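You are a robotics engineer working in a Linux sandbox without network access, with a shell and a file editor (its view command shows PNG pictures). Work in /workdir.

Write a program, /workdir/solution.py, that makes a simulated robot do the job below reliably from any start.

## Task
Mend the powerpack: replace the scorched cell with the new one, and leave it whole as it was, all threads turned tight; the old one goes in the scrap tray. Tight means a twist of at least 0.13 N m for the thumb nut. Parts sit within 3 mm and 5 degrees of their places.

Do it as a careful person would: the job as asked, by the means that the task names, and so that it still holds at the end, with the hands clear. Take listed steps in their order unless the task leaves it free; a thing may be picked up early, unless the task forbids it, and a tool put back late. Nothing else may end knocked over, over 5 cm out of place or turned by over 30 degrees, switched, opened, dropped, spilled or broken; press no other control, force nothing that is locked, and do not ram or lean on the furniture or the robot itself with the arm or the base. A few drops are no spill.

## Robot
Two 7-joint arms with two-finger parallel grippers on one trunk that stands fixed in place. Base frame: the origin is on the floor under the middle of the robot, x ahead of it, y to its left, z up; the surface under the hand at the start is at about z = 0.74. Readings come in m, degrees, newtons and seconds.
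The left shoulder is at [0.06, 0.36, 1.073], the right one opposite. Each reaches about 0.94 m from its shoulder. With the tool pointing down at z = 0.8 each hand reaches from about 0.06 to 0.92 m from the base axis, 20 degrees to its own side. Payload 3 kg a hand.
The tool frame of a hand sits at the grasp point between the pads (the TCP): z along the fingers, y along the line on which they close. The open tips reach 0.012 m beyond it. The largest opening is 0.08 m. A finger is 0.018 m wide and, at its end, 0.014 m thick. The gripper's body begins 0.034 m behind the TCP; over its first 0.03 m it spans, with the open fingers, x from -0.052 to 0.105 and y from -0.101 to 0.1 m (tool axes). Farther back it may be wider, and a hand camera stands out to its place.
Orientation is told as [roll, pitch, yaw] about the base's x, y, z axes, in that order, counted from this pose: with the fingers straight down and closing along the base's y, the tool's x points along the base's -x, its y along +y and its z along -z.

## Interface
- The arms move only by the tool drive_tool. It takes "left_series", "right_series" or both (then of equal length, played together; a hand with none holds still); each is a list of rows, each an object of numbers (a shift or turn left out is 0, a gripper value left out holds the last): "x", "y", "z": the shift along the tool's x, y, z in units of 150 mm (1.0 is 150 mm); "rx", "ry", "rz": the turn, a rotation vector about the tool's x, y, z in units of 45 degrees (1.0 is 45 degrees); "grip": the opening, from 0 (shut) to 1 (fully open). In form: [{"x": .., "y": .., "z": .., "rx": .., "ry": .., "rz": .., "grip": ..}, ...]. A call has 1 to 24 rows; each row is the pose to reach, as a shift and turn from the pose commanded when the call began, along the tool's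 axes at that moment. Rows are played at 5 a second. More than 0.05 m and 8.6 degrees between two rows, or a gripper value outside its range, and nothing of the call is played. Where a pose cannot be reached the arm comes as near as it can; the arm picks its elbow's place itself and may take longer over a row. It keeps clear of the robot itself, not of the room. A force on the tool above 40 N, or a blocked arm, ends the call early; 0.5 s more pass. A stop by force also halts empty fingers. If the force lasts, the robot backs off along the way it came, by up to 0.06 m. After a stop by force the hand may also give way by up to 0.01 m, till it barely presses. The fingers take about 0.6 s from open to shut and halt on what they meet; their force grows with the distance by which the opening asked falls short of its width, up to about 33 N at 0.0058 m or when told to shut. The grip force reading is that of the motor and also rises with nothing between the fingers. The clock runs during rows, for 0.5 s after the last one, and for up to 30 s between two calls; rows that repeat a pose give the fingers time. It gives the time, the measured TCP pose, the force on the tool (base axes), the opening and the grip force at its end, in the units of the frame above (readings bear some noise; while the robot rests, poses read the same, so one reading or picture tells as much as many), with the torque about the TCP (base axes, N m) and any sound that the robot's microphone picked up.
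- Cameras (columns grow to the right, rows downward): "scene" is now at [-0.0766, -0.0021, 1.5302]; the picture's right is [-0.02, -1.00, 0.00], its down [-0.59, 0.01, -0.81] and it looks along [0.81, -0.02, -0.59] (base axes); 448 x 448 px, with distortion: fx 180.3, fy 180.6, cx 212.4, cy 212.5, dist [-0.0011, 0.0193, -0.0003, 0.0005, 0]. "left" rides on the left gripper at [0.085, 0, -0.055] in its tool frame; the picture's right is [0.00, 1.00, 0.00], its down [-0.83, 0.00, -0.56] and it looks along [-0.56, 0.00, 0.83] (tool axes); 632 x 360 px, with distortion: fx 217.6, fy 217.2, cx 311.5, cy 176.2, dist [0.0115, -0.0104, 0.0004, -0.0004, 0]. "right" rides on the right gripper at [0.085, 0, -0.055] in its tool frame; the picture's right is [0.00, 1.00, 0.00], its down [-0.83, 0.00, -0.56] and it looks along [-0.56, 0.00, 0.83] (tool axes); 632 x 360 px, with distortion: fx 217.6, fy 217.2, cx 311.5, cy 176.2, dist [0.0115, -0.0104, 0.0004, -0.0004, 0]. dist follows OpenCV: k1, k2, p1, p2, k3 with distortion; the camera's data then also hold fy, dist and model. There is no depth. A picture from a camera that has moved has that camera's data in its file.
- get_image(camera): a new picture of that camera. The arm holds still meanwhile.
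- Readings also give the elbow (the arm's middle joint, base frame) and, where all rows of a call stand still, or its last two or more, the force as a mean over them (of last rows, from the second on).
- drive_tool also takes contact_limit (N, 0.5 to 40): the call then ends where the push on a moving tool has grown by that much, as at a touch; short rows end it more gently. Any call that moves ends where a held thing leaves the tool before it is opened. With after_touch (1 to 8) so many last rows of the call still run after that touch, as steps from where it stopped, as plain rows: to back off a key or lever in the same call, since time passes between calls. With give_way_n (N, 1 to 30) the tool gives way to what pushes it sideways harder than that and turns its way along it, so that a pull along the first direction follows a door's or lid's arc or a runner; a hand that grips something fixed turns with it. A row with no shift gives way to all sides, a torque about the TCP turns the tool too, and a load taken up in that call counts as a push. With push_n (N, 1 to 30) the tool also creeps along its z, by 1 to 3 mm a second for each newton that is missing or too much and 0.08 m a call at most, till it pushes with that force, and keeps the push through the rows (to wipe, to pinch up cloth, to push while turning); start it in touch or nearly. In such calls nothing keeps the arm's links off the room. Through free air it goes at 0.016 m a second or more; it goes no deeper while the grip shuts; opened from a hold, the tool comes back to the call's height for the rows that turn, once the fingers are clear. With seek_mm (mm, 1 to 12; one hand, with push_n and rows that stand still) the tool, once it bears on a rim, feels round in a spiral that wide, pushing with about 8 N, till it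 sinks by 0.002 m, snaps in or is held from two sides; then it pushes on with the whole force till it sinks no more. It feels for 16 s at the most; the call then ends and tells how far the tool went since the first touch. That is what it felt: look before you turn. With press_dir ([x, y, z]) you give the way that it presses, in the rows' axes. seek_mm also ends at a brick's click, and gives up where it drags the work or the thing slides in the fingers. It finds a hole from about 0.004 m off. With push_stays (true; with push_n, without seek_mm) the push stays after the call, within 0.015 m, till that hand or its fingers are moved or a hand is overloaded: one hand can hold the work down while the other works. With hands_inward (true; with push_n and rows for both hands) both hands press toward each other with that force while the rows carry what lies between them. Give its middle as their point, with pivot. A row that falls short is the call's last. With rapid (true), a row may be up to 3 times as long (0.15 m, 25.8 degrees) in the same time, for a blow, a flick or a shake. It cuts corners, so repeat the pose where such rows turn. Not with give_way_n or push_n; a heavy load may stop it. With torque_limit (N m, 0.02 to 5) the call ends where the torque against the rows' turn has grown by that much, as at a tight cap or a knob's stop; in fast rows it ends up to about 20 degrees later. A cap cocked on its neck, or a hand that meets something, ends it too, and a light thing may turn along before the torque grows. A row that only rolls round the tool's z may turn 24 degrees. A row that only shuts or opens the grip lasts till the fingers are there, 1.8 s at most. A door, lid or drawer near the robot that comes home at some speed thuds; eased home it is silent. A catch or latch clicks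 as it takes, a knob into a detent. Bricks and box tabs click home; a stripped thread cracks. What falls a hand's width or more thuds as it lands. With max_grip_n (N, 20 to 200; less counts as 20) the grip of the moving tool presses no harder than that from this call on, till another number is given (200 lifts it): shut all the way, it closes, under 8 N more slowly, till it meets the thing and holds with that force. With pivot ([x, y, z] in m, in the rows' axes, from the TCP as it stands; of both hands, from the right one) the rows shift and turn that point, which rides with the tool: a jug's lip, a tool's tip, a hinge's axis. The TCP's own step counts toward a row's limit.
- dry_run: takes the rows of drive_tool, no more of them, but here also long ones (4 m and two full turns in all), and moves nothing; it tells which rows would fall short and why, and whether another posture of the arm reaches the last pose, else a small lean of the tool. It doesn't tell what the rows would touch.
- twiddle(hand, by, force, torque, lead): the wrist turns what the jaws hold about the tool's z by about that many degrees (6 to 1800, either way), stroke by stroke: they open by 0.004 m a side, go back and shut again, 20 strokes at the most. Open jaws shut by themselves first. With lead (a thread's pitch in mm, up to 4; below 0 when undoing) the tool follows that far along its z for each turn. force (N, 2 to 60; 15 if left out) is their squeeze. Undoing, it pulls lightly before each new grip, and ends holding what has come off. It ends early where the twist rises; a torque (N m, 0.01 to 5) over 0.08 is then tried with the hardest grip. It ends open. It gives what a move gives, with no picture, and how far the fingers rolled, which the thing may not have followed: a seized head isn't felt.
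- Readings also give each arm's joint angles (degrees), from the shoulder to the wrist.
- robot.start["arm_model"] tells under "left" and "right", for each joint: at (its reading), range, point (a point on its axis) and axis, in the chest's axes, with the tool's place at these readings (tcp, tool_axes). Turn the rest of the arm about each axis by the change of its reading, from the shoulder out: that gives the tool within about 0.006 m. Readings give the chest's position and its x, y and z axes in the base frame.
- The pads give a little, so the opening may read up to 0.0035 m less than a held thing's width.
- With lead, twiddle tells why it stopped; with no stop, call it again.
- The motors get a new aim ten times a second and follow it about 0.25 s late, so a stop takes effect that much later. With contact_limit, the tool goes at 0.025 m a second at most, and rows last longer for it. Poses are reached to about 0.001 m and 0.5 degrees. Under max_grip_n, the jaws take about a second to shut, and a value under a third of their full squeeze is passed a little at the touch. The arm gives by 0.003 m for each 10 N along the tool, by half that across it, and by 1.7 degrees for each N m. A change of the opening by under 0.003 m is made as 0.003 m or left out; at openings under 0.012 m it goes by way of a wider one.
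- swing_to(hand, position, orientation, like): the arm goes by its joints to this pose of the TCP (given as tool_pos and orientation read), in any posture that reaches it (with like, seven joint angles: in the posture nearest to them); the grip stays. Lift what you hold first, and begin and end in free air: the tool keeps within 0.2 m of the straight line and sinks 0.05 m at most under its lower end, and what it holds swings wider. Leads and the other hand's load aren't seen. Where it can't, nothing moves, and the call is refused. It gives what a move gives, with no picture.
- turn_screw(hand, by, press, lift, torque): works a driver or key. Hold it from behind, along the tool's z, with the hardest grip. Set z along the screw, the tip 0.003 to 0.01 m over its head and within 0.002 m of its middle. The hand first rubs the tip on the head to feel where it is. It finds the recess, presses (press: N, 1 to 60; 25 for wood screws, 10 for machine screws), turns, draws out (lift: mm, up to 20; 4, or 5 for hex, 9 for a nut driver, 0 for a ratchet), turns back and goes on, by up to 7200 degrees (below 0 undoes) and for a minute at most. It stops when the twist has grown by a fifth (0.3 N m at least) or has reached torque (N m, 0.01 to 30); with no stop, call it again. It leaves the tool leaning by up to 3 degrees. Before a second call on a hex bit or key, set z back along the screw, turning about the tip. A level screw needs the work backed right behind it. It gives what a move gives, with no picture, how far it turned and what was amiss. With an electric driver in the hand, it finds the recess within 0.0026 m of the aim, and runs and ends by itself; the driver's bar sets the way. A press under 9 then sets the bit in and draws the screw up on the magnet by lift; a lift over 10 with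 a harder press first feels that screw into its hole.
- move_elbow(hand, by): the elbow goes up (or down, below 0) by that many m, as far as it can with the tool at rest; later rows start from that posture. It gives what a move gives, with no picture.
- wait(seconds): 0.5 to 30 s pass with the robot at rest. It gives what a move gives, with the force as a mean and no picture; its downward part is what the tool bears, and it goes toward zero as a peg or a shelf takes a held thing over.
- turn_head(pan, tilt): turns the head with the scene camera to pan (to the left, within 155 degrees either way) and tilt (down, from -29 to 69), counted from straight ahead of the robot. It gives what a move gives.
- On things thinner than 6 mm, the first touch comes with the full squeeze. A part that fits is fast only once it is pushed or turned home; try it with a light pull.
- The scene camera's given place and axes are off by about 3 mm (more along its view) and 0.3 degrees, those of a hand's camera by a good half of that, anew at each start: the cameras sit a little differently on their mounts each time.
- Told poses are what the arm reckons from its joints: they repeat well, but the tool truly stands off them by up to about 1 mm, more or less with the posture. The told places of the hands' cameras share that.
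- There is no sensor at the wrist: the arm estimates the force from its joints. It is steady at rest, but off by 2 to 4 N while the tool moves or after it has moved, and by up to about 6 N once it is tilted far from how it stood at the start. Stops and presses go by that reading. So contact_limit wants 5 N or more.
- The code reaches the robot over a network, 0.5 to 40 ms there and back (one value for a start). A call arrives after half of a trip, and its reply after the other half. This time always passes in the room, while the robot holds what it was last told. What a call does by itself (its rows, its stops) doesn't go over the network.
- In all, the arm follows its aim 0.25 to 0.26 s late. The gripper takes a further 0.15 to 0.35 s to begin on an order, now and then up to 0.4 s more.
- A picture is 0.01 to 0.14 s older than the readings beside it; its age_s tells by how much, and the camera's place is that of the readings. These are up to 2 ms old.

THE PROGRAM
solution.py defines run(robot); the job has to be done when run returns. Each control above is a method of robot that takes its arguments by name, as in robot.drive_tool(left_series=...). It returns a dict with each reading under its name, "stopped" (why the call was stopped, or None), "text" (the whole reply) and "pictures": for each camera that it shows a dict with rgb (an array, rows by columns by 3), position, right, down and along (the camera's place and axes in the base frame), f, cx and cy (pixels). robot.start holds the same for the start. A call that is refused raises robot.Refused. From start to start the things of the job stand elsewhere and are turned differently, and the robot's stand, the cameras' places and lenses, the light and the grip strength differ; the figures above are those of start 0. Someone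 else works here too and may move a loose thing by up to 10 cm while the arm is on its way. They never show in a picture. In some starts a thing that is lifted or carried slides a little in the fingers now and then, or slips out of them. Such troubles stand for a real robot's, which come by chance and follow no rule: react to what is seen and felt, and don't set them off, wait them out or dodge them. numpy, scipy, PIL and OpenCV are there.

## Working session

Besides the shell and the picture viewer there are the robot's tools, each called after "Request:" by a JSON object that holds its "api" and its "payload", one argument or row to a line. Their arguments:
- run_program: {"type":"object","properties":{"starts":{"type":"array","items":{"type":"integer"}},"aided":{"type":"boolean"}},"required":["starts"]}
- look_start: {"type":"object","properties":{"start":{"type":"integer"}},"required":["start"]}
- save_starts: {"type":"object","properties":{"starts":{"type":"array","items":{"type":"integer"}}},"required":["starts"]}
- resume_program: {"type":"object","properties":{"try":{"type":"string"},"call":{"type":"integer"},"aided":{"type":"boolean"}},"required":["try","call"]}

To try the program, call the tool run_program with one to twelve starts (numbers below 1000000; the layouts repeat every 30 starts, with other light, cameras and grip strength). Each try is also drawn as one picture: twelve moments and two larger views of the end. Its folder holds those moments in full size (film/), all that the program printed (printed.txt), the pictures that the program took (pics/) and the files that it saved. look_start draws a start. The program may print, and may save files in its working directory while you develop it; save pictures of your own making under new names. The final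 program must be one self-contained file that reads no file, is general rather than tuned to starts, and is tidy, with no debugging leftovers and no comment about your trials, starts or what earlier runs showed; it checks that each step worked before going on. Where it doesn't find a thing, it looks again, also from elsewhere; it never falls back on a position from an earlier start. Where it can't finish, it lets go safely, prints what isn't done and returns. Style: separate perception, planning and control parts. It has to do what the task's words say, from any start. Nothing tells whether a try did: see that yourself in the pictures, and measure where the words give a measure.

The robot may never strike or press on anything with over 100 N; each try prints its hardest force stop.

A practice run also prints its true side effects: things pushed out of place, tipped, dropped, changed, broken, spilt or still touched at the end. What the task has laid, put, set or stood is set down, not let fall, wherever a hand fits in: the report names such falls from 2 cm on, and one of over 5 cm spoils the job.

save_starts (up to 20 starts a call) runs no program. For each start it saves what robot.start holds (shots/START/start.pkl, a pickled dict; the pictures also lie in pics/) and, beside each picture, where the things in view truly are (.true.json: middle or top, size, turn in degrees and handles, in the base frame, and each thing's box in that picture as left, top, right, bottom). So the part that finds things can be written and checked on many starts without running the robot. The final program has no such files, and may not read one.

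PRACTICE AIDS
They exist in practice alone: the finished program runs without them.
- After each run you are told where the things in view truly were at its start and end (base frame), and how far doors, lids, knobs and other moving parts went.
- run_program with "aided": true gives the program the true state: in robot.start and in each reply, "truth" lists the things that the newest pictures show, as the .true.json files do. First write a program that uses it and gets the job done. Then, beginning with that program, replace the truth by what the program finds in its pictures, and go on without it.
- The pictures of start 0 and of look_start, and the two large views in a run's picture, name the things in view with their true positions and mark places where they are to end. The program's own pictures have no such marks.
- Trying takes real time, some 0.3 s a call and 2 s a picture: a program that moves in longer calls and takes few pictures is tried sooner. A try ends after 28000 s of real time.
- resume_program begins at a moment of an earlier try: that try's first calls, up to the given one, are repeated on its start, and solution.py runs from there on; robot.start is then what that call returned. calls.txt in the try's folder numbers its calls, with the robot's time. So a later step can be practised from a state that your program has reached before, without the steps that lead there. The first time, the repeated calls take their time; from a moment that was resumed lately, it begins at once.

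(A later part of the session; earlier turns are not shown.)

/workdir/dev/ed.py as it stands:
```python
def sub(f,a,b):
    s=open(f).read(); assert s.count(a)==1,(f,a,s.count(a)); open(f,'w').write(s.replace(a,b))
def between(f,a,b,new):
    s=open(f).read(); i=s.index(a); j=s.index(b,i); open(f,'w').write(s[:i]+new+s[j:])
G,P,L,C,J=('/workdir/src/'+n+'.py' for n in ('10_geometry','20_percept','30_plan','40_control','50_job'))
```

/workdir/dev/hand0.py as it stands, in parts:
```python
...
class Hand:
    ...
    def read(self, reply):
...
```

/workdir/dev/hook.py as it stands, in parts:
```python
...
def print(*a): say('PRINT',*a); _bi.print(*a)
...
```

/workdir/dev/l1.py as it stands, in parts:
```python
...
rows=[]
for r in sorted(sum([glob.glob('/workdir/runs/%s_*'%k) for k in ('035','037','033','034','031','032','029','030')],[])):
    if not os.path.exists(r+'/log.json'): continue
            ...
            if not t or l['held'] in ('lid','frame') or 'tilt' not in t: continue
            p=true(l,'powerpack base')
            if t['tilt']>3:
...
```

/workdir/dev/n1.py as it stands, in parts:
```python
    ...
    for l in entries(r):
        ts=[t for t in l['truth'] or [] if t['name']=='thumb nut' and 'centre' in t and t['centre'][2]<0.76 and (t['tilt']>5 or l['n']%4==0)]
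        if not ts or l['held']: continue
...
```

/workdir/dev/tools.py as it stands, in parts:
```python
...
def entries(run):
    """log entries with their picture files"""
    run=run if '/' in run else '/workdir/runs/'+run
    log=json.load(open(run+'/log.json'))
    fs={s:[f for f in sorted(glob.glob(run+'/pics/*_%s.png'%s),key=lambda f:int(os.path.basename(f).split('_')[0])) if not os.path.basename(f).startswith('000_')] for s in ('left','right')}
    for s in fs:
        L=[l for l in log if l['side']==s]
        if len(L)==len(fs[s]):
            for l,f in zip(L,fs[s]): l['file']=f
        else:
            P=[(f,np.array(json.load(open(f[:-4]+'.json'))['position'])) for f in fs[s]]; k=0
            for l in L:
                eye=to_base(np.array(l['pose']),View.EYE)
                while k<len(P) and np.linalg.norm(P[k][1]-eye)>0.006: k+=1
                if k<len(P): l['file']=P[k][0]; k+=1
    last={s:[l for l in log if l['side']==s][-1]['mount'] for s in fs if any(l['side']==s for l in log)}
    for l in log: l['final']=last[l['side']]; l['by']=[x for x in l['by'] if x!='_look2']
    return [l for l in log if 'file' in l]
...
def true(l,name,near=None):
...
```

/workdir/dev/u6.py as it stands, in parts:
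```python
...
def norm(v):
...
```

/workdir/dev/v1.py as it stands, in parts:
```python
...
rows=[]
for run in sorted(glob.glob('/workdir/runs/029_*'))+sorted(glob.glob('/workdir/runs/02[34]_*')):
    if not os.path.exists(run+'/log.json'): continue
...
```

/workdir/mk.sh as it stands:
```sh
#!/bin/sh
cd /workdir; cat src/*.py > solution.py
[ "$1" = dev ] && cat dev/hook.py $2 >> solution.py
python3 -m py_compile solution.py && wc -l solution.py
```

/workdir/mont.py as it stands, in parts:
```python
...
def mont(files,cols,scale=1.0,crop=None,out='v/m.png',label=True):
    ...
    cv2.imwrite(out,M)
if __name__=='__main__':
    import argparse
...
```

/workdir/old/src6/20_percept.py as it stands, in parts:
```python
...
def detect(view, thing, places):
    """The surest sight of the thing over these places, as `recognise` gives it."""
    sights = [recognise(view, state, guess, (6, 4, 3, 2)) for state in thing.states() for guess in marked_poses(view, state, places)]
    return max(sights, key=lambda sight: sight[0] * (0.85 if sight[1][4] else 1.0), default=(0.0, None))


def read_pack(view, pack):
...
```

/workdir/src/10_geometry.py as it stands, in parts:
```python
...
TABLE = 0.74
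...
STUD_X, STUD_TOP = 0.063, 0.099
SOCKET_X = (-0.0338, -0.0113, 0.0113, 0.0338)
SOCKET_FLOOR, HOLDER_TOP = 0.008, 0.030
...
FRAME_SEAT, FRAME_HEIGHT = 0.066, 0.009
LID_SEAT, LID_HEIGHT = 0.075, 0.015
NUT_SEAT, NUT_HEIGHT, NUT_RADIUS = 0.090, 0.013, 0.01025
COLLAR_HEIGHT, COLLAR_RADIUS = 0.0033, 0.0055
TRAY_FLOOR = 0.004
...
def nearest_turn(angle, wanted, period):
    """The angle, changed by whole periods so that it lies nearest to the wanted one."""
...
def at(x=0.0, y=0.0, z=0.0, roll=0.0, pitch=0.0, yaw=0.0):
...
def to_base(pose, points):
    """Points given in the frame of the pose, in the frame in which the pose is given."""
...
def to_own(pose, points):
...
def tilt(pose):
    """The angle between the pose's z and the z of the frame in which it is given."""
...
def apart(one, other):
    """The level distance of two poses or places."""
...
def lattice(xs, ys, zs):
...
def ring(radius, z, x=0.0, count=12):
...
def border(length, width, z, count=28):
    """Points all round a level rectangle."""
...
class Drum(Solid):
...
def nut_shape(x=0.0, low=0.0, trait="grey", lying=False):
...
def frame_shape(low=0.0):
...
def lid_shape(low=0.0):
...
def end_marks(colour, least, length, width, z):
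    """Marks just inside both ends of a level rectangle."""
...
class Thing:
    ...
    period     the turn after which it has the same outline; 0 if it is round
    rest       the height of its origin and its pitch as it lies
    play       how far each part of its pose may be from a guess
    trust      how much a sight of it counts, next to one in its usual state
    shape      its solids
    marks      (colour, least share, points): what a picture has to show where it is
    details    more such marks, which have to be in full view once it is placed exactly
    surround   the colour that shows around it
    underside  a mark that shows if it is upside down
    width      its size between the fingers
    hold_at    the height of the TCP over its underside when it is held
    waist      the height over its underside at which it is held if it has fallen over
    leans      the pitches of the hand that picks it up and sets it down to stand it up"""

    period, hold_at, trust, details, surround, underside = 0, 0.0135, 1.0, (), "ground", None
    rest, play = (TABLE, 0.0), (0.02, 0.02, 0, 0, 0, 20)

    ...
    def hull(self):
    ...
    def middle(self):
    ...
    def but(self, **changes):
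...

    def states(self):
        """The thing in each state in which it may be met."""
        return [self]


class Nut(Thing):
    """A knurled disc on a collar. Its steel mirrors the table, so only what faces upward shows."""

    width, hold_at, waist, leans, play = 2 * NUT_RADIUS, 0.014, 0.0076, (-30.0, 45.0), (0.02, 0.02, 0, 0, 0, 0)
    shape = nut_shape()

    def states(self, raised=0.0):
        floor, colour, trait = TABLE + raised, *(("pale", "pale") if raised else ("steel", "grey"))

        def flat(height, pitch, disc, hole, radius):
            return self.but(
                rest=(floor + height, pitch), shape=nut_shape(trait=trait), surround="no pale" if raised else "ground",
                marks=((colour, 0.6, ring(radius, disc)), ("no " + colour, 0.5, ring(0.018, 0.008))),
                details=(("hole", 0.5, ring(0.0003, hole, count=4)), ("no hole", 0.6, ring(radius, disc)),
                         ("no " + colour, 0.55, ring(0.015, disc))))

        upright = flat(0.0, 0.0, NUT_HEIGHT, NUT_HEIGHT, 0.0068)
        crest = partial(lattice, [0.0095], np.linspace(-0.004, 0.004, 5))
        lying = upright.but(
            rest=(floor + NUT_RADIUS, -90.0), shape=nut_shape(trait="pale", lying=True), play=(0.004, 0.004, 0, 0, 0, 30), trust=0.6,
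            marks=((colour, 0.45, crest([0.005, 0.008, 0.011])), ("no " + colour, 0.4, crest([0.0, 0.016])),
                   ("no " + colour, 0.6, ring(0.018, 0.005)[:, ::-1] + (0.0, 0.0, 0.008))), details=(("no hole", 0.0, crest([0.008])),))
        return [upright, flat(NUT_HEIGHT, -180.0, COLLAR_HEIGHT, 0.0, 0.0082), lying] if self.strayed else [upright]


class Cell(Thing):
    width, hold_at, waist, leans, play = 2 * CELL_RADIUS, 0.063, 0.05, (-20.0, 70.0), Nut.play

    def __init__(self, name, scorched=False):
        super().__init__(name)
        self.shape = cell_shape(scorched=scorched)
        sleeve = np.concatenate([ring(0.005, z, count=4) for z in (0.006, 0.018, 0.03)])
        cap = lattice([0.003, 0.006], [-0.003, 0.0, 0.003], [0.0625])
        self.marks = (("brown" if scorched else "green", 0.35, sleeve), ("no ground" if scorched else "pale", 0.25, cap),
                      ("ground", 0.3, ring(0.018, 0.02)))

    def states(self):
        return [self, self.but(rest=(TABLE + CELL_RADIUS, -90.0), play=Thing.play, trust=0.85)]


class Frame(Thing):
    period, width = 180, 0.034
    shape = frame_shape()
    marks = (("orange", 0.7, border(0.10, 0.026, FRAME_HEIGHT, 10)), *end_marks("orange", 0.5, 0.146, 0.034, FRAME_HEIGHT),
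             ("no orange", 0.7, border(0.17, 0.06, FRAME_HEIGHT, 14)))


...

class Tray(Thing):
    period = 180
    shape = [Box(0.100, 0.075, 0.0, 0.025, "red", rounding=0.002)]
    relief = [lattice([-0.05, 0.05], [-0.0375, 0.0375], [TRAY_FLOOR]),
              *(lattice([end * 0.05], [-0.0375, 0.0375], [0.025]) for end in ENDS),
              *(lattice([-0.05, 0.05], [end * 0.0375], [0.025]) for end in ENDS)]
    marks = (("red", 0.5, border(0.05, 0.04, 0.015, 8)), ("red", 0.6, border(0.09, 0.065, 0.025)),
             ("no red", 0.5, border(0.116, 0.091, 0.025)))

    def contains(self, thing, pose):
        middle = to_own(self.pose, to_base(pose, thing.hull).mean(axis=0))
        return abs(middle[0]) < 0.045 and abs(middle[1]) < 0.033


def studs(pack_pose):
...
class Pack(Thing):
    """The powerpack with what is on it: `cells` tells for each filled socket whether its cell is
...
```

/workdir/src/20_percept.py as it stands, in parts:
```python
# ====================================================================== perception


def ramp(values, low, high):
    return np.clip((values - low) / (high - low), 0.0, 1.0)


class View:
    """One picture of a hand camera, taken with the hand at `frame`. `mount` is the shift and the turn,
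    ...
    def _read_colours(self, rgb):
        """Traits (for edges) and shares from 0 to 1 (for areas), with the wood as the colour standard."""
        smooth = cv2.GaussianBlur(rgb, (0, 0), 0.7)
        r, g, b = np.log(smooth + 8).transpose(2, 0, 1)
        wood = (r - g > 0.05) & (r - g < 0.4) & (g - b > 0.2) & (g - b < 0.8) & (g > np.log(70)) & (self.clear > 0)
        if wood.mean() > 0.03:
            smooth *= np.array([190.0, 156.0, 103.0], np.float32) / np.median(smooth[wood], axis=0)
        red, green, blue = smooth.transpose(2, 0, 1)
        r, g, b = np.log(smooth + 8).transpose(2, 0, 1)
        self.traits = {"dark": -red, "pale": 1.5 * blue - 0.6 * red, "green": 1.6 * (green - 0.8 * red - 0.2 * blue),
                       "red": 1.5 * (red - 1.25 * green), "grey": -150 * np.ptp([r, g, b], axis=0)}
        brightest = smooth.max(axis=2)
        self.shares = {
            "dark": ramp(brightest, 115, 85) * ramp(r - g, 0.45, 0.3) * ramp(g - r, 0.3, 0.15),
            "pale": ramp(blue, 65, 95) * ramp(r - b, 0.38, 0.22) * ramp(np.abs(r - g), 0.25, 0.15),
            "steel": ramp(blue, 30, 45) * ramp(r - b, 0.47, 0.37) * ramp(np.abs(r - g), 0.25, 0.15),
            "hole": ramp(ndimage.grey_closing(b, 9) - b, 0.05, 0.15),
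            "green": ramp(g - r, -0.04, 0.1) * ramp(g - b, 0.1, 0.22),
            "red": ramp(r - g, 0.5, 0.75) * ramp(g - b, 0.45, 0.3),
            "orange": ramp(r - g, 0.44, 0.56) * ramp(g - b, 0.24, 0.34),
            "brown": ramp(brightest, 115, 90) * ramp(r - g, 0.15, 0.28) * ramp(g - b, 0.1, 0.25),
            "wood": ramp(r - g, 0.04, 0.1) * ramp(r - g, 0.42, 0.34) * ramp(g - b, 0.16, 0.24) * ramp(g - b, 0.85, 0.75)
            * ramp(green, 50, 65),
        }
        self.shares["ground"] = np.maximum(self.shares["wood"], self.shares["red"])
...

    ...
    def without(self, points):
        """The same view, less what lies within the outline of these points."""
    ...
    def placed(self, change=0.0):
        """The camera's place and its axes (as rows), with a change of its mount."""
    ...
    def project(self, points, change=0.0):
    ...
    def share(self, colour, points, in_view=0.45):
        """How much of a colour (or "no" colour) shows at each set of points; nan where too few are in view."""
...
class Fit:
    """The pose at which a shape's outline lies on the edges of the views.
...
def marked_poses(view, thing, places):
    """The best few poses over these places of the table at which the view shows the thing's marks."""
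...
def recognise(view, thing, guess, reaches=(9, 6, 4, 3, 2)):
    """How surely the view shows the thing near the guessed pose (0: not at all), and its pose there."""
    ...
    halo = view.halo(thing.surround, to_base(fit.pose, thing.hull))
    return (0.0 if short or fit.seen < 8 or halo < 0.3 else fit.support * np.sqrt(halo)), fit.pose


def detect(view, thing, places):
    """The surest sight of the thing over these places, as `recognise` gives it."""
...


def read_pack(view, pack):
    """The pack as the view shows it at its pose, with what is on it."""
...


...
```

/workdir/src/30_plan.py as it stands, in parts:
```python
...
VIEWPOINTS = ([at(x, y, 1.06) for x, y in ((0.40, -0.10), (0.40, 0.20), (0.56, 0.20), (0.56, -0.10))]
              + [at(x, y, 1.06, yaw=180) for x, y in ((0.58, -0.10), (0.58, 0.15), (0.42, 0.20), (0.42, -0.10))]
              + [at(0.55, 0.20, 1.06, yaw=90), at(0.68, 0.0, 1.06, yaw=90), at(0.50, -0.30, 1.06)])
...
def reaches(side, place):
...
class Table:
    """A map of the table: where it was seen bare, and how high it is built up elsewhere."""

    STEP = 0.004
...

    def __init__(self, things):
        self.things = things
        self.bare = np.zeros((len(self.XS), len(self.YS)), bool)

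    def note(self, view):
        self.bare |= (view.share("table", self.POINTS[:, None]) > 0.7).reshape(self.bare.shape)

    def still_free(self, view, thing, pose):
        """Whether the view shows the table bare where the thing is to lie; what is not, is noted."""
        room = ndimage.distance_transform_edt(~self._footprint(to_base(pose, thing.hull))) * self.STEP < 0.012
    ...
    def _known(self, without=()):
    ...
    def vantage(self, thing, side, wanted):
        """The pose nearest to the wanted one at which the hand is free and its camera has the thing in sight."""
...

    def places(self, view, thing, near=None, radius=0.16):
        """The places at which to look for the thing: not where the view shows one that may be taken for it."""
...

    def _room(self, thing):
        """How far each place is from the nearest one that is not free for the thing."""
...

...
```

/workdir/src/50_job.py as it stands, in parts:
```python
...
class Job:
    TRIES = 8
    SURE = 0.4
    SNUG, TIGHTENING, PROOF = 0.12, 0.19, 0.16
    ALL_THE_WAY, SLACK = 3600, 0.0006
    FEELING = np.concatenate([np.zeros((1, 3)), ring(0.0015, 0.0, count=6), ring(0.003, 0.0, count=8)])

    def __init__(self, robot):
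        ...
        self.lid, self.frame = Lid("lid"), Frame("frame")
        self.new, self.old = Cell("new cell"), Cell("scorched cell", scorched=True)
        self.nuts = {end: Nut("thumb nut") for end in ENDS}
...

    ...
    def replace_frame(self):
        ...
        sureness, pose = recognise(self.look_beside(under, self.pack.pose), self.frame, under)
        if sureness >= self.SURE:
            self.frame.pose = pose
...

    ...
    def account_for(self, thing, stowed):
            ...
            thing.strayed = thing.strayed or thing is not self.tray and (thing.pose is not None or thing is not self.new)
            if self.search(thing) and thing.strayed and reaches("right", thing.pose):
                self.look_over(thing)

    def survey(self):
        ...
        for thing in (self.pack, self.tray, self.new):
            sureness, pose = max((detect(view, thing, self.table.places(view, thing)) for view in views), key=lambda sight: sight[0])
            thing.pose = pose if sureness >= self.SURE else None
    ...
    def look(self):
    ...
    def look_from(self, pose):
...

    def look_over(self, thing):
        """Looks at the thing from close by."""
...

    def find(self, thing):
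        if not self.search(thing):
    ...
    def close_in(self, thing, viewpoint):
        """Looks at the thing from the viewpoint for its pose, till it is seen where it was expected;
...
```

View /workdir/v/a.png

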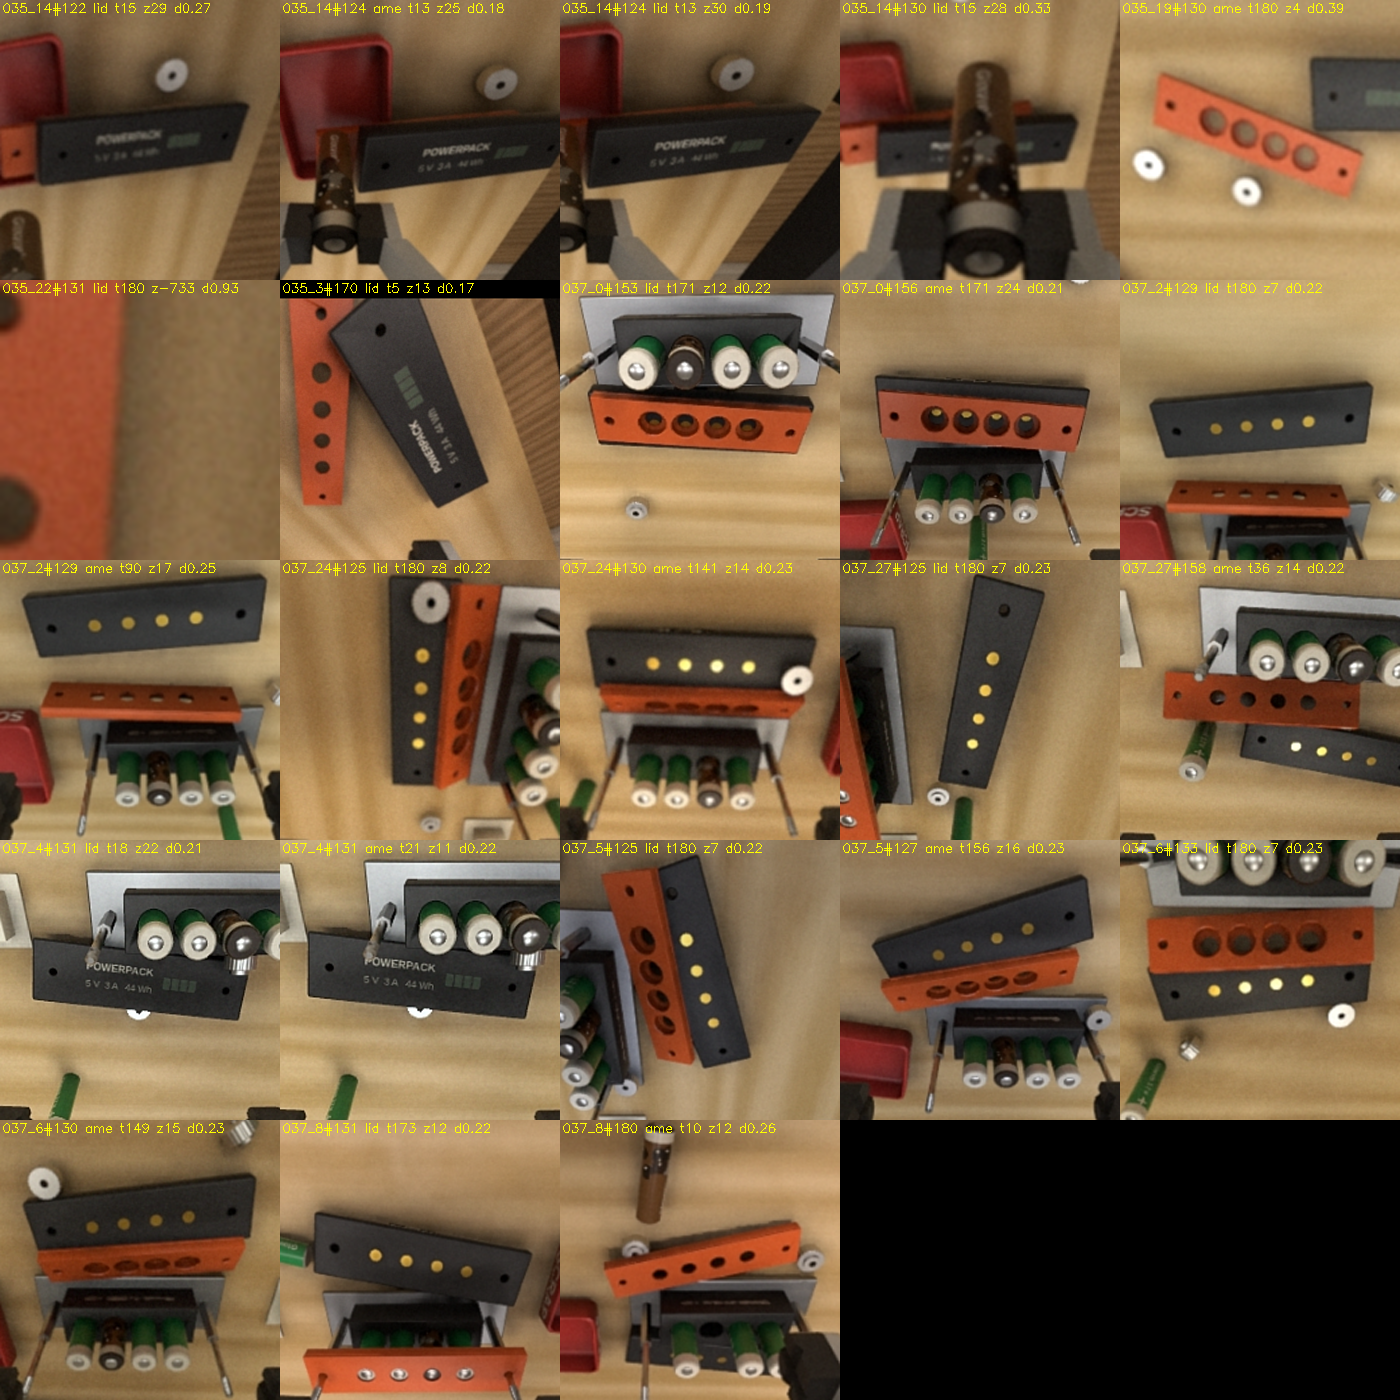

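```bash
cd /workdir/dev; cat > g3.py <<'E'
from ed import *
sub(G,'''    underside  a mark that shows if it is upside down''','''    underside  the shapes that show on top if it is upside down''')
between(G,'    def states(self, raised=0.0):','class Cell(Thing)','''    def states(self):
        """Upright; after a fall also upside down or on its side, and on the pack's lid as well."""
        on_table, on_lid = self._states_on(TABLE, "steel", "grey", "ground"), self._states_on(TABLE + NUT_SEAT, "pale", "pale", "no pale")
        return on_table + on_lid if self.strayed else on_table[:1]

    def _states_on(self, floor, colour, trait, surround):
        def flat(height, pitch, disc, hole, radius):
            return self.but(
                rest=(floor + height, pitch), shape=nut_shape(trait=trait), surround=surround,
                marks=((colour, 0.6, ring(radius, disc)), ("no " + colour, 0.5, ring(0.018, 0.008))),
                details=(("hole", 0.5, ring(0.0003, hole, count=4)), ("no hole", 0.6, ring(radius, disc)),
                         ("no " + colour, 0.55, ring(0.015, disc))))

        crest = partial(lattice, [0.0095], np.linspace(-0.004, 0.004, 5))
        lying = self.but(
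            rest=(floor + NUT_RADIUS, -90.0), shape=nut_shape(trait="pale", lying=True), surround=surround,
            play=(0.004, 0.004, 0, 0, 0, 30), trust=0.6, details=(("no hole", 0.0, crest([0.008])),),
            marks=((colour, 0.45, crest([0.005, 0.008, 0.011])), ("no " + colour, 0.4, crest([0.0, 0.016])),
                   ("no " + colour, 0.6, ring(0.018, 0.005)[:, ::-1] + (0.0, 0.0, 0.008))))
        return [flat(0.0, 0.0, NUT_HEIGHT, NUT_HEIGHT, 0.0068), flat(NUT_HEIGHT, -180.0, COLLAR_HEIGHT, 0.0, 0.0082), lying]


''')
between(G,'class Frame(Thing)','class Tray(Thing)','''class Plate(Thing):
    """A flat part that goes over the studs."""

    period, colour, rests = 180, None, (0.0,)

    def states(self):
        """Level; after a fall also askew on something else, and partly hidden."""
        length, width, top = np.ptp(self.hull[:, 0]), self.width, self.hull[:, 2].max()
        askew = self.but(
            play=(0.02, 0.02, 0.008, 10, 5, 20), trust=0.75, surround="no " + self.colour,
            marks=((self.colour, 0.6, border(0.10, 0.7 * width, top, 10)), *end_marks(self.colour, 0.4, length, width, top),
                   ("no " + self.colour, 0.5, border(length + 0.024, width + 0.026, top, 14))))
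        return ([self.but(rest=(TABLE + height, 0.0)) for height in self.rests]
                + [askew.but(rest=(TABLE + height, 0.0)) for height in (0.006, 0.018, LID_SEAT) if self.strayed])


class Frame(Plate):
    width, colour = 0.034, "orange"
    shape = frame_shape()
    marks = (("orange", 0.7, border(0.10, 0.026, FRAME_HEIGHT, 10)), *end_marks("orange", 0.5, 0.146, 0.034, FRAME_HEIGHT),
             ("no orange", 0.7, border(0.17, 0.06, FRAME_HEIGHT, 14)))
    underside = [Drum(x, 0.0093, FRAME_HEIGHT, FRAME_HEIGHT, "dark", rim=True) for x in SOCKET_X]


class Lid(Plate):
    """Its lettering is on the side of its +x. The frame may cling to it and then lies under it."""

    width, colour, rests = 0.044, "dark", (0.0, FRAME_HEIGHT)
    shape = lid_shape()
    marks = (("dark", 0.7, border(0.10, 0.034, LID_HEIGHT, 10)), *end_marks("dark", 0.6, 0.156, 0.044, LID_HEIGHT),
             ("wood", 0.4, border(0.18, 0.07, LID_HEIGHT, 14)))
    underside = [Drum(x, 0.004, LID_HEIGHT, LID_HEIGHT, "gold", rim=True) for x in SOCKET_X]
    LETTERING = lattice(np.linspace(0.004, 0.036, 17), np.linspace(-0.011, 0.011, 12), [LID_HEIGHT])


''')
sub(P,'''"grey": -150 * np.ptp([r, g, b], axis=0)}''','''"gold": red - blue, "grey": -150 * np.ptp([r, g, b], axis=0)}''')
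between(P,'def detect(','def read_pack(','''def open_places(view, state, places, others):
    """Those of the places at which the thing can lie in this state, and where the view does not show
    one of the others that may be taken for it."""
    height = state.rest[0]
    if height < TABLE + HOLDER_TOP:
        for other in (other for other in others if not state.period and (not other.period or isinstance(other, Pack))):
            view = view.without(to_base(other.pose, other.hull))
    else:
        pack = next((other for other in others if isinstance(other, Pack) and other.lid != bool(state.period)), None)
        if pack is None:
            return places[:0]
        places = places[(np.abs(to_own(pack.pose, places)[:, :2]) < (0.078, 0.024)).all(axis=1)]
        for end, rise in pack.nuts.items():
            view = view.without(to_base(pack.pose, ring(NUT_RADIUS, NUT_SEAT + NUT_HEIGHT + rise, end * STUD_X)))
    return places[~np.isnan(view.share("wood", places[:, None] + (0.0, 0.0, height + 0.012 - TABLE)))]


def detect(view, thing, places, others):
    """The surest sight of the thing over these places of the table, as `recognise` gives it."""
    sights = [(*recognise(view, state, guess, (6, 4, 3, 2)), state.trust) for state in thing.states()
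              for guess in marked_poses(view, state, open_places(view, state, places, others)[:, :2])]
    sureness, pose, _ = max(sights, key=lambda sight: (sight[0] >= SURE, sight[0] * sight[2]), default=(0.0, None, None))
    if sureness >= SURE and thing.strayed and thing.underside and shows_underside(view, thing, pose):
        pose = at(*to_base(pose, [0.0, 0.0, thing.hull[:, 2].max()]), -pose[3], pose[4] - 180, pose[5])
    return sureness, pose


def shows_underside(view, thing, pose):
    return Fit([view], thing.underside, pose, (0.003, 0.004, 0, 0, 0, 2), reaches=(5, 4, 3, 2)).support > 0.6


''')
sub(P,'''def ramp(values''','''SURE = 0.4


def ramp(values''')
sub(P,'perception\n\n\nSURE','perception\n\nSURE')
between(L,'    def places(self, view','    def _room(','''    def places(self, thing, near=None, radius=0.16, ruled_out=()):
        """The places at which to look for the thing. After a fall it is by the bare table or by a known thing."""
        wanted = np.ones(self.bare.size, bool) if near is None else apart(self.POINTS, near) < radius
        if thing.strayed:
            wanted &= ndimage.distance_transform_edt(~self.bare & (self._known() == 0)).ravel() * self.STEP < thing.width
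        for place in ruled_out:
            wanted &= apart(self.POINTS, place) > 0.015
        return self.POINTS[wanted]

    def others(self, thing):
        return [other for other in self.things if other is not thing and other.pose is not None and not other.lost]

''')
s=open(J).read().replace('    SURE = 0.4\n','').replace('self.SURE','SURE'); open(J,'w').write(s)
sub(J,'''            if self.search(thing) and thing.strayed and reaches("right", thing.pose):
                self.look_over(thing)
''','''            self.search(thing)
''')
sub(J,'''max((detect(view, thing, self.table.places(view, thing)) for view in views), key=lambda sight: sight[0])''',
'''max((detect(view, thing, Table.POINTS, self.table.others(thing)) for view in views), key=lambda sight: sight[0])''')
between(J,'    def look_over(','    def find(','''    def close_by(self, thing):
        """The hand's pose for a close look at the thing."""
        wanted = at(*thing.middle[:2], thing.middle[2] + (0.11 if thing.period else 0.08), yaw=self.hand.aim[5])
        return self.table.vantage(thing, self.hand.side, wanted)

    def sight(self, thing, view, near=None, ruled_out=()):
        """Takes the thing's pose from the view; tells whether that shows it."""
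        sights = (detect(view, thing, self.table.places(thing, near, radius, ruled_out), self.table.others(thing))
                  for radius in (0.03, 0.16)[near is None:])
        pose = next((pose for sureness, pose in sights if sureness >= SURE), None)
        if pose is None:
            return False
        if not thing.period and self.tray.pose is not None and self.tray.contains(thing, pose):
            eye = view.placed()[0]
            pose[:3] += (eye - pose[:3]) * TRAY_FLOOR / (eye[2] - pose[2])
        if thing.period and thing.pose is not None and not pose[3:5].any():
            pose[5] = nearest_turn(pose[5], thing.pose[5], thing.period)
        thing.pose, thing.lost = pose, False
        return True

    def search(self, thing):
        """Looks for the thing from one viewpoint after the other, the nearest to its last place first;
        tells whether it was found. What may be a fallen thing has to bear a close look."""
        former, viewpoints, ruled_out = thing.pose, VIEWPOINTS, []
        last = self.pack.pose if former is None else former
        if last is not None:
            close = [at(*last[:2], 0.96, yaw=yaw) for yaw in (90, 0, 180) if thing.strayed and reaches("right", last)]
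            viewpoints = close + sorted(VIEWPOINTS, key=lambda pose: apart(to_base(pose, [0.03, 0.0, 0.0]), last))
        thing.lost = True
        for viewpoint in viewpoints:
            view = self.look_from(viewpoint)
            while len(ruled_out) < 8 and self.sight(thing, view, ruled_out=ruled_out):
                seen = thing.middle
                if not thing.strayed or not reaches("right", seen) or self.sight(thing, self.look_from(self.close_by(thing)), seen):
                    return True
                ruled_out.append(seen)
                thing.pose, thing.lost = former, True
        return False

''')
sub(J,'''                self.look_over(thing)
                thing.strayed = tilt''','''                self.close_in(thing, partial(self.close_by, thing))
                thing.strayed = tilt''')
E
python3 g3.py; cd ..; ./mk.sh; cd dev; cat > l2.py <<'E'
from tools import *
import pickle,collections,time
rows=pickle.load(open('/tmp/l1.pkl','rb')); E={}; last=None
for x in sorted(rows,key=lambda x:(x[0],x[2],x[1])):
    if x[6]>0.27: continue
    if x[0] not in E: E[x[0]]={l['n']:l for l in entries(x[0])}
    l=E[x[0]][x[1]]; v=view(l); u=v.project(x[5][None])[0]
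    if l['held'] or np.abs(u-(312,160)).max()>110: continue
    th=(Lid if 'lid' in x[2] else Frame)('x'); th.strayed=True
    pack=Pack('p'); pack.lid=False; pack.nuts={}; pack.pose=at(*x[7][0][:2],TABLE,yaw=x[7][1]) if x[7] else None
    pl=Table.POINTS[apart(Table.POINTS,x[5])<0.16]; t0=time.time()
    s,p=detect(v,th,pl,[pack] if x[7] else [])
    if last!=(x[0],x[2]): print('\n',x[0],x[2],end=': ')
    last=(x[0],x[2])
    if p is None: print('#%d t%d none'%(x[1],x[3]),end='; '); continue
    th.pose=p; q=p if tilt(p)<90 else at(*to_base(p,[0,0,th.hull[:,2].max()]),-p[3],p[4]+180,p[5])
    us=Fit([v], th.underside, q, (0.003, 0.004, 0, 0, 0, 2), reaches=(5, 4, 3, 2)).support
    print('#%d t%d→%d s%.2f u%.2f e%.0f dz%.0f'%(x[1],x[3],tilt(p),s,us,apart(th.middle,x[5])*1e3,(th.middle-x[5])[2]*1e3),end='; ')
print(time.time()-t0)
E
python3 l2.py
```

```text
1720 solution.py

 035_start14 cell frame: #342 t15 none; #348 t15 none; #354 t15 none; #402 t15 none; #418 t15 none; #434 t15 none; #505 t15 none; #521 t15 none; 
 035_start14 contact lid: #402 t15→4 s0.42 u0.06 e74 dz5; #418 t15→9 s0.28 u0.11 e96 dz1; #434 t15→2 s0.42 u0.07 e79 dz3; #505 t15→9 s0.38 u0.14 e85 dz-6; #521 t15→0 s0.00 u0.06 e63 dz-12; 
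 035_start19 cell frame: #355 t180→180 s1.00 u1.00 e0 dz1; 
 035_start3 contact lid: #170 t5→0 s0.60 u0.00 e130 dz-6; 
 037_start0 cell frame: #151 t171→169 s0.96 u1.00 e0 dz1; #153 t171→158 s0.76 u0.67 e3 dz1; #156 t171→178 s0.99 u0.88 e1 dz2; #160 t171→168 s0.76 u1.00 e1 dz3; #182 t171→171 s0.92 u1.00 e4 dz-2; #184 t171→169 s0.86 u1.00 e2 dz-1; #187 t171→171 s0.99 u0.95 e1 dz2; 
 037_start0 contact lid: #120 t171→170 s0.93 u1.00 e0 dz1; #122 t171→171 s0.55 u1.00 e0 dz1; #125 t171→180 s0.49 u1.00 e4 dz-4; #151 t171→7 s0.00 u0.17 e65 dz-2; #153 t171→7 s0.00 u0.06 e71 dz28; #156 t171→9 s0.00 u0.07 e21 dz18; #182 t171→37 s0.00 u0.23 e56 dz-8; #184 t171→3 s0.25 u0.00 e51 dz5; #187 t171→16 s0.28 u0.00 e50 dz8; 
 037_start2 cell frame: #127 t90 none; #129 t90→15 s0.84 u0.30 e5 dz-1; #132 t90 none; #136 t90 none; 
 037_start2 contact lid: #127 t180→180 s1.00 u1.00 e1 dz1; #129 t180→180 s1.00 u1.00 e1 dz1; #132 t180→180 s1.00 u0.93 e0 dz1; 
 037_start24 cell frame: #125 t141→143 s0.99 u0.68 e1 dz-0; #127 t141→146 s0.95 u0.73 e0 dz1; #130 t141 none; #134 t141→148 s0.73 u0.66 e1 dz1; 
 037_start24 contact lid: #125 t180→176 s0.52 u1.00 e3 dz-3; #127 t180→9 s0.00 u0.08 e40 dz-2; #130 t180→180 s0.52 u0.76 e4 dz0; 
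 037_start27 cell frame: #153 t36→10 s0.92 u0.46 e1 dz-4; #155 t36→1 s0.00 u0.19 e15 dz-4; #158 t36→32 s0.89 u0.25 e1 dz-0; #162 t36→39 s0.92 u0.30 e1 dz-1; #189 t36→2 s0.71 u0.34 e3 dz-2; 
 037_start27 contact lid: #125 t180→180 s0.99 u1.00 e1 dz1; #127 t180→180 s1.00 u1.00 e1 dz1; #130 t180→180 s1.00 u1.00 e1 dz1; #153 t180→5 s0.14 u0.06 e32 dz0; #155 t180→180 s0.79 u1.00 e1 dz1; #158 t180→180 s0.61 u0.78 e1 dz1; #184 t180→180 s0.76 u1.00 e1 dz1; #186 t180→0 s0.74 u0.54 e1 dz0; #189 t180→180 s0.62 u1.00 e1 dz1; 
 037_start4 cell frame: #126 t21 none; #128 t21 none; #131 t21 none; #135 t21 none; 
 037_start4 contact lid: #126 t18→0 s0.61 u0.00 e1 dz-6; #128 t18→18 s0.65 u0.01 e1 dz-1; #131 t18→22 s0.68 u0.00 e6 dz5; #135 t18→18 s0.72 u0.00 e1 dz-0; 
 037_start5 cell frame: #125 t156→156 s0.98 u1.00 e1 dz-1; #127 t156→156 s1.00 u1.00 e1 dz0; #130 t156→154 s0.98 u0.98 e1 dz0; #134 t156→158 s1.00 u1.00 e1 dz1; 
 037_start5 contact lid: #125 t180→180 s0.44 u1.00 e6 dz1; #127 t180→172 s0.77 u1.00 e1 dz1; #130 t180→179 s0.62 u1.00 e1 dz0; #156 t180→168 s0.76 u1.00 e7 dz-9; 
 037_start6 cell frame: #128 t149→150 s0.94 u1.00 e1 dz-1; #130 t149→149 s0.96 u1.00 e0 dz0; #133 t149→151 s0.94 u0.96 e1 dz1; #137 t149→149 s0.96 u0.98 e1 dz0; 
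 037_start6 contact lid: #128 t180→3 s0.48 u0.46 e4 dz-23; #130 t180→180 s0.51 u1.00 e5 dz1; #133 t180→179 s0.54 u0.69 e1 dz1; 
 037_start8 cell frame: #178 t10→8 s0.99 u0.30 e3 dz-3; #180 t10→10 s0.98 u0.32 e1 dz-0; #183 t10→7 s0.97 u0.22 e0 dz1; 
 037_start8 contact lid: #126 t173→180 s0.69 u1.00 e0 dz-4; #128 t173→45 s0.72 u0.25 e15 dz16; #131 t173→180 s0.57 u1.00 e3 dz-4; 0.35883021354675293
```

```bash
cd /workdir/dev; cat > l3.py <<'E'
from tools import *
import collections,time,pickle
from multiprocessing import Pool
NM={'lid':'contact lid','frame':'cell frame','nut':'thumb nut','old':'scorched cell','new':'new cell'}
def mk(k): return {'lid':Lid,'frame':Frame,'nut':Nut}[k](k) if k in('lid','frame','nut') else Cell(k,k=='old')
def job(r):
    E=entries(r); T=Table([]); out=[]; known={}
    for l in E:
        if l['side']!='right': continue
        v=view(l)
        if not l['held']: T.note(v)
        for t in l['truth'] or []:
            if 'centre' in t and t['name']!='thumb nut': known[t['name']]=t
        if l['held'] or l['pose'][2]<0.9 or l['n']>330 or 'powerpack base' not in known or (l['n']>30 and l['n']%int(sys.argv[3])): continue
        p=known['powerpack base']; pack=Pack('p'); pack.pose=at(*p['centre'][:2],TABLE,yaw=p['yaw'])
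        pack.lid=known.get('contact lid',{'centre':[0,0,1]})['centre'][2]>0.8; pack.frame=pack.lid or known.get('cell frame',{'centre':[0,0,1]})['centre'][2]>0.8
        if not pack.lid: pack.nuts={}
        others=[pack]
        for n in ('new cell','scorched cell'):
            t=known.get(n)
            if t and apart(t['centre'],pack.pose)>0.05 and t.get('tilt',0)<10: others.append(mk('new' if n[0]=='n' else 'old').but(pose=at(*t['centre'][:2],TABLE)))
        T.things=others
        for k in sys.argv[2].split(','):
            if k in('lid','frame') and pack.lid and l['n']>30: continue
            th=mk(k); th.strayed=True; t0=time.time()
            oth=[o for o in others if o.name!=k]
            if k=='nut': oth+=[mk('nut').but(pose=at(*t['centre'][:2],TABLE)) for t in l['truth'] or [] if t['name']=='thumb nut' and t['centre'][2]<0.76]
            s,q=detect(v,th,T.places(th),oth)
            if s>=SURE:
                th.pose=q; t=true(l,NM[k],th.middle); e=9 if t is None else np.linalg.norm(th.middle-t['centre'])
                out.append((k,e<0.02,r,l['n'],s,q,v.project(th.middle[None])[0],l['file'],time.time()-t0))
            else: out.append((k,None,r,l['n'],s,q,None,None,time.time()-t0))
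    return out
if __name__=='__main__':
    R=sorted(sum([glob.glob('/workdir/runs/%s_*'%k) for k in sys.argv[1].split(',')],[]))
    out=sum(Pool(2).map(job,R),[]); print(collections.Counter((o[0],str(o[1])) for o in out))
    for k in sys.argv[2].split(','): print(k,np.mean([o[-1] for o in out if o[0]==k]),np.max([o[-1] for o in out if o[0]==k]))
    ims=[]; bad=[o for o in out if o[1] is not None and not o[1]]
    for o in bad[::max(1,len(bad)//48+1)]:
        u=o[6].astype(int); h=70 if o[0] in('lid','frame') else 30; im=cv2.copyMakeBorder(cv2.imread(o[7]),100,100,100,100,0)[u[1]+100-h:u[1]+100+h,u[0]+100-h:u[0]+100+h]
        im=cv2.resize(im,(170,170)); cv2.circle(im,(85,85),2,(255,0,255),-1); cv2.putText(im,'%s %s#%d %.2f'%(o[0],o[2][-2:],o[3],o[4]),(2,12),0,0.42,(0,255,255),1);cv2.putText(im,'z%d t%d'%(o[5][2]*1e3-740,tilt(o[5])),(2,26),0,0.42,(0,255,255),1); ims.append(im)
    if ims: mont(ims,8,1.0,out='/workdir/v/a.png')
E
time python3 l3.py 029 lid,frame,nut,old,new 3
```

```text
Counter({('frame', 'None'): 130, ('old', 'None'): 99, ('new', 'True'): 87, ('nut', 'True'): 81, ('nut', 'False'): 72, ('new', 'None'): 69, ('lid', 'None'): 60, ('lid', 'False'): 59, ('old', 'True'): 39, ('old', 'False'): 29, ('lid', 'True'): 20, ('nut', 'None'): 14, ('new', 'False'): 11, ('frame', 'True'): 9})
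lid 0.6555095405029736 1.3238072395324707
frame 0.08825166105366439 0.28455162048339844
nut 0.623084966294066 1.0353820323944092
old 0.21941028240911975 0.42000389099121094
new 0.172712434551673 0.2576305866241455
real	2m37.451s
user	5m3.205s
sys	0m0.911s
```

View /workdir/v/a.png

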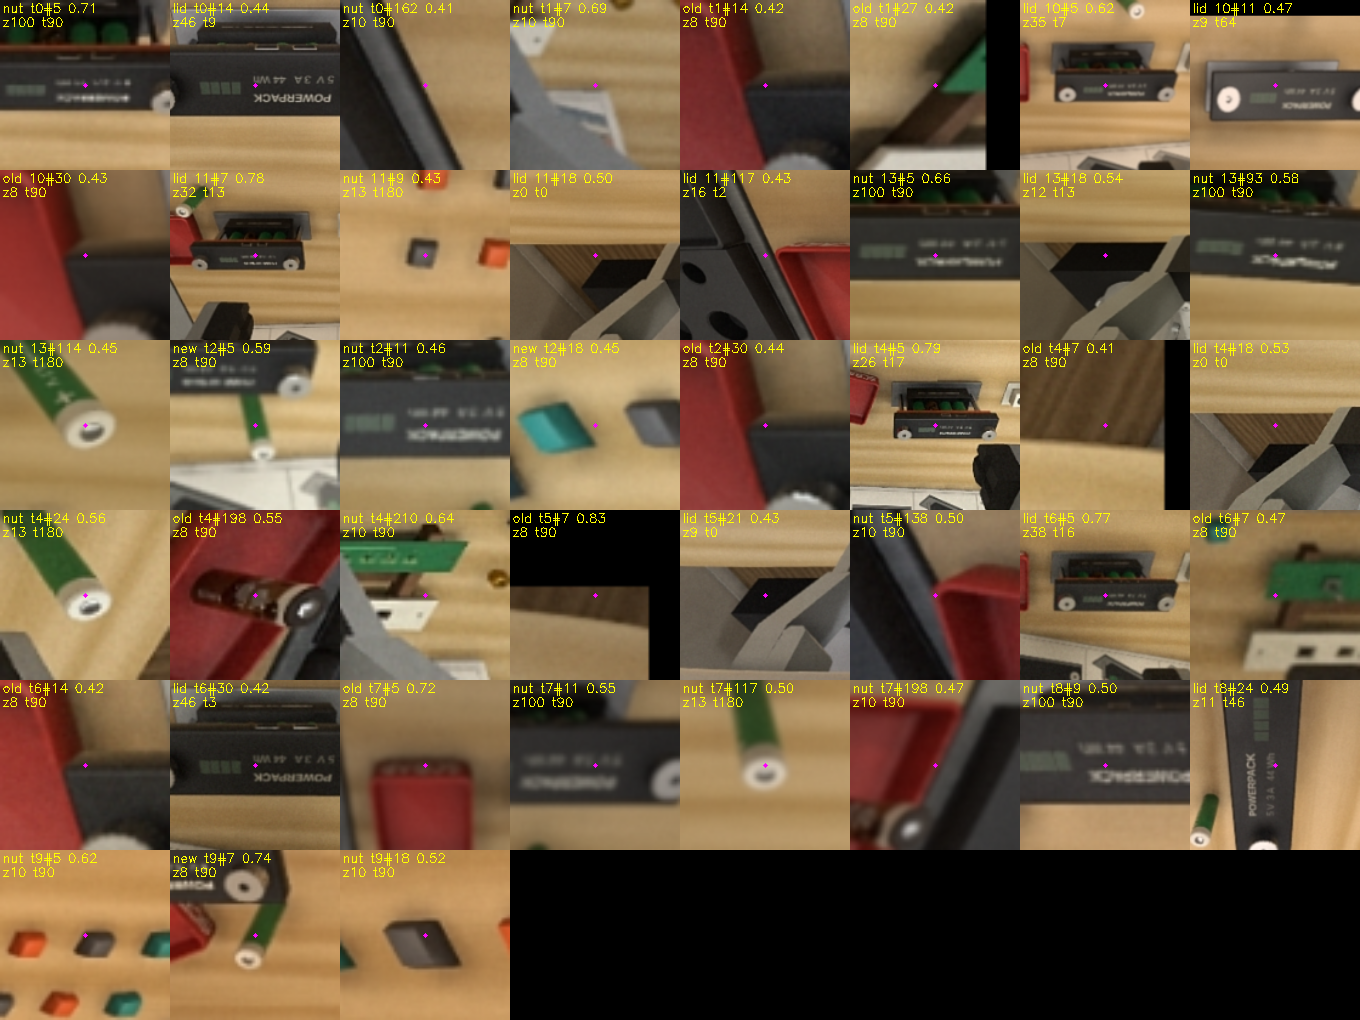

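```bash
cd /workdir/dev; cat > g4.py <<'E'
from ed import *
sub(P,'''    sights = [(*recognise(view, state, guess, (6, 4, 3, 2)), state.trust) for state in thing.states()
              for guess in marked_poses(view, state, open_places(view, state, places, others)[:, :2])]
    sureness, pose, _ = max(sights, key=lambda sight: (sight[0] >= SURE, sight[0] * sight[2]), default=(0.0, None, None))
''','''    sights = [recognise(view, state, guess, (6, 4, 3, 2)) for state in thing.states()
              for guess in marked_poses(view, state, open_places(view, state, places, others)[:, :2])]
    sureness, pose = max(sights, key=lambda sight: sight[0], default=(0.0, None))
''')
sub(P,'fit.support * np.sqrt(halo)), fit.pose','thing.trust * fit.support * np.sqrt(halo)), fit.pose')
sub(G,'trust=0.6,','trust=0.65,')
sub(L,'''    """A map of the table: where it was seen bare, and how high it is built up elsewhere."""''',
'''    """A map of the table: where it was seen bare, and how high it is built up elsewhere.
    It is `charted` where it was seen bare or by a thing of the job at some time."""''')
sub(L,'''        self.bare = np.zeros((len(self.XS), len(self.YS)), bool)
''','''        self.bare = np.zeros((len(self.XS), len(self.YS)), bool)
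        self.charted = self.bare.copy()
''')
sub(L,'''> 0.7).reshape(self.bare.shape)
''','''> 0.7).reshape(self.bare.shape)
        sure = self._known([thing for thing in self.things if thing.strayed]) > 0
        self.charted |= self.bare | ndimage.binary_dilation(sure, iterations=3)
''')
between(L,'        """The places at which to look for the thing. After','        for place in ruled_out','''        """The places at which to look for the thing; after a fall it can only be where nothing else stood."""
        wanted = self.charted.flatten() | (not thing.strayed)
        if near is not None:
            wanted &= apart(self.POINTS, near) < radius
''')
E
python3 g4.py; cat > o1.py <<'E'
from tools import *
import pickle
rows=[]
for r in sorted(glob.glob('/workdir/runs/03[0-7]_*')+glob.glob('/workdir/runs/029_*')):
    if not os.path.exists(r+'/log.json'): continue
    for l in entries(r):
        t=true(l,'scorched cell')
        if not t or l['held'] or t['centre'][2]>0.79: continue
        p=true(l,'powerpack base')
        if t.get('tilt',0)<20 and (p is None or apart(p['centre'],t['centre'])<0.05): continue
        c=np.array(t['centre']); d=np.linalg.norm(to_base(np.array(l['pose']),View.EYE)-c)
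        if d<0.36: rows.append((os.path.basename(r),l['n'],t['tilt'],c,d,l))
rows=[x for x in rows if np.abs(view(x[5]).project(x[3][None])[0]-(312,160)).max()<130]
pickle.dump(rows,open('/tmp/o1.pkl','wb')); S=[x for x in rows if x[2]>20]; print(len(rows),len(S)); ims=[]
for x in S[::len(S)//32+1]:
    v=view(x[5]); th=Cell('o',True); th.strayed=True; s,p=detect(v,th,Table.POINTS[apart(Table.POINTS,x[3])<0.05],[])
    u=v.project(x[3][None])[0].astype(int); h=int(0.05*217/x[4])+5
    im=cv2.copyMakeBorder(cv2.imread(x[5]['file']),300,300,300,300,0)[u[1]+300-h:u[1]+300+h,u[0]+300-h:u[0]+300+h]
    im=cv2.resize(im,(170,170),interpolation=cv2.INTER_CUBIC); cv2.putText(im,'%s#%d t%d d%.2f'%(x[0][-2:],x[1],x[2],x[4]),(2,12),0,0.42,(0,255,255),1)
    if p is not None: cv2.putText(im,'%.2f t%d e%.0f'%(s,tilt(p),apart(th.but(pose=p).middle,x[3])*1e3),(2,26),0,0.42,(255,255,255),1)
    ims.append(im)
mont(ims,8,1.0,out='/workdir/v/a.png')
E
python3 o1.py
```

```text
168 40
```

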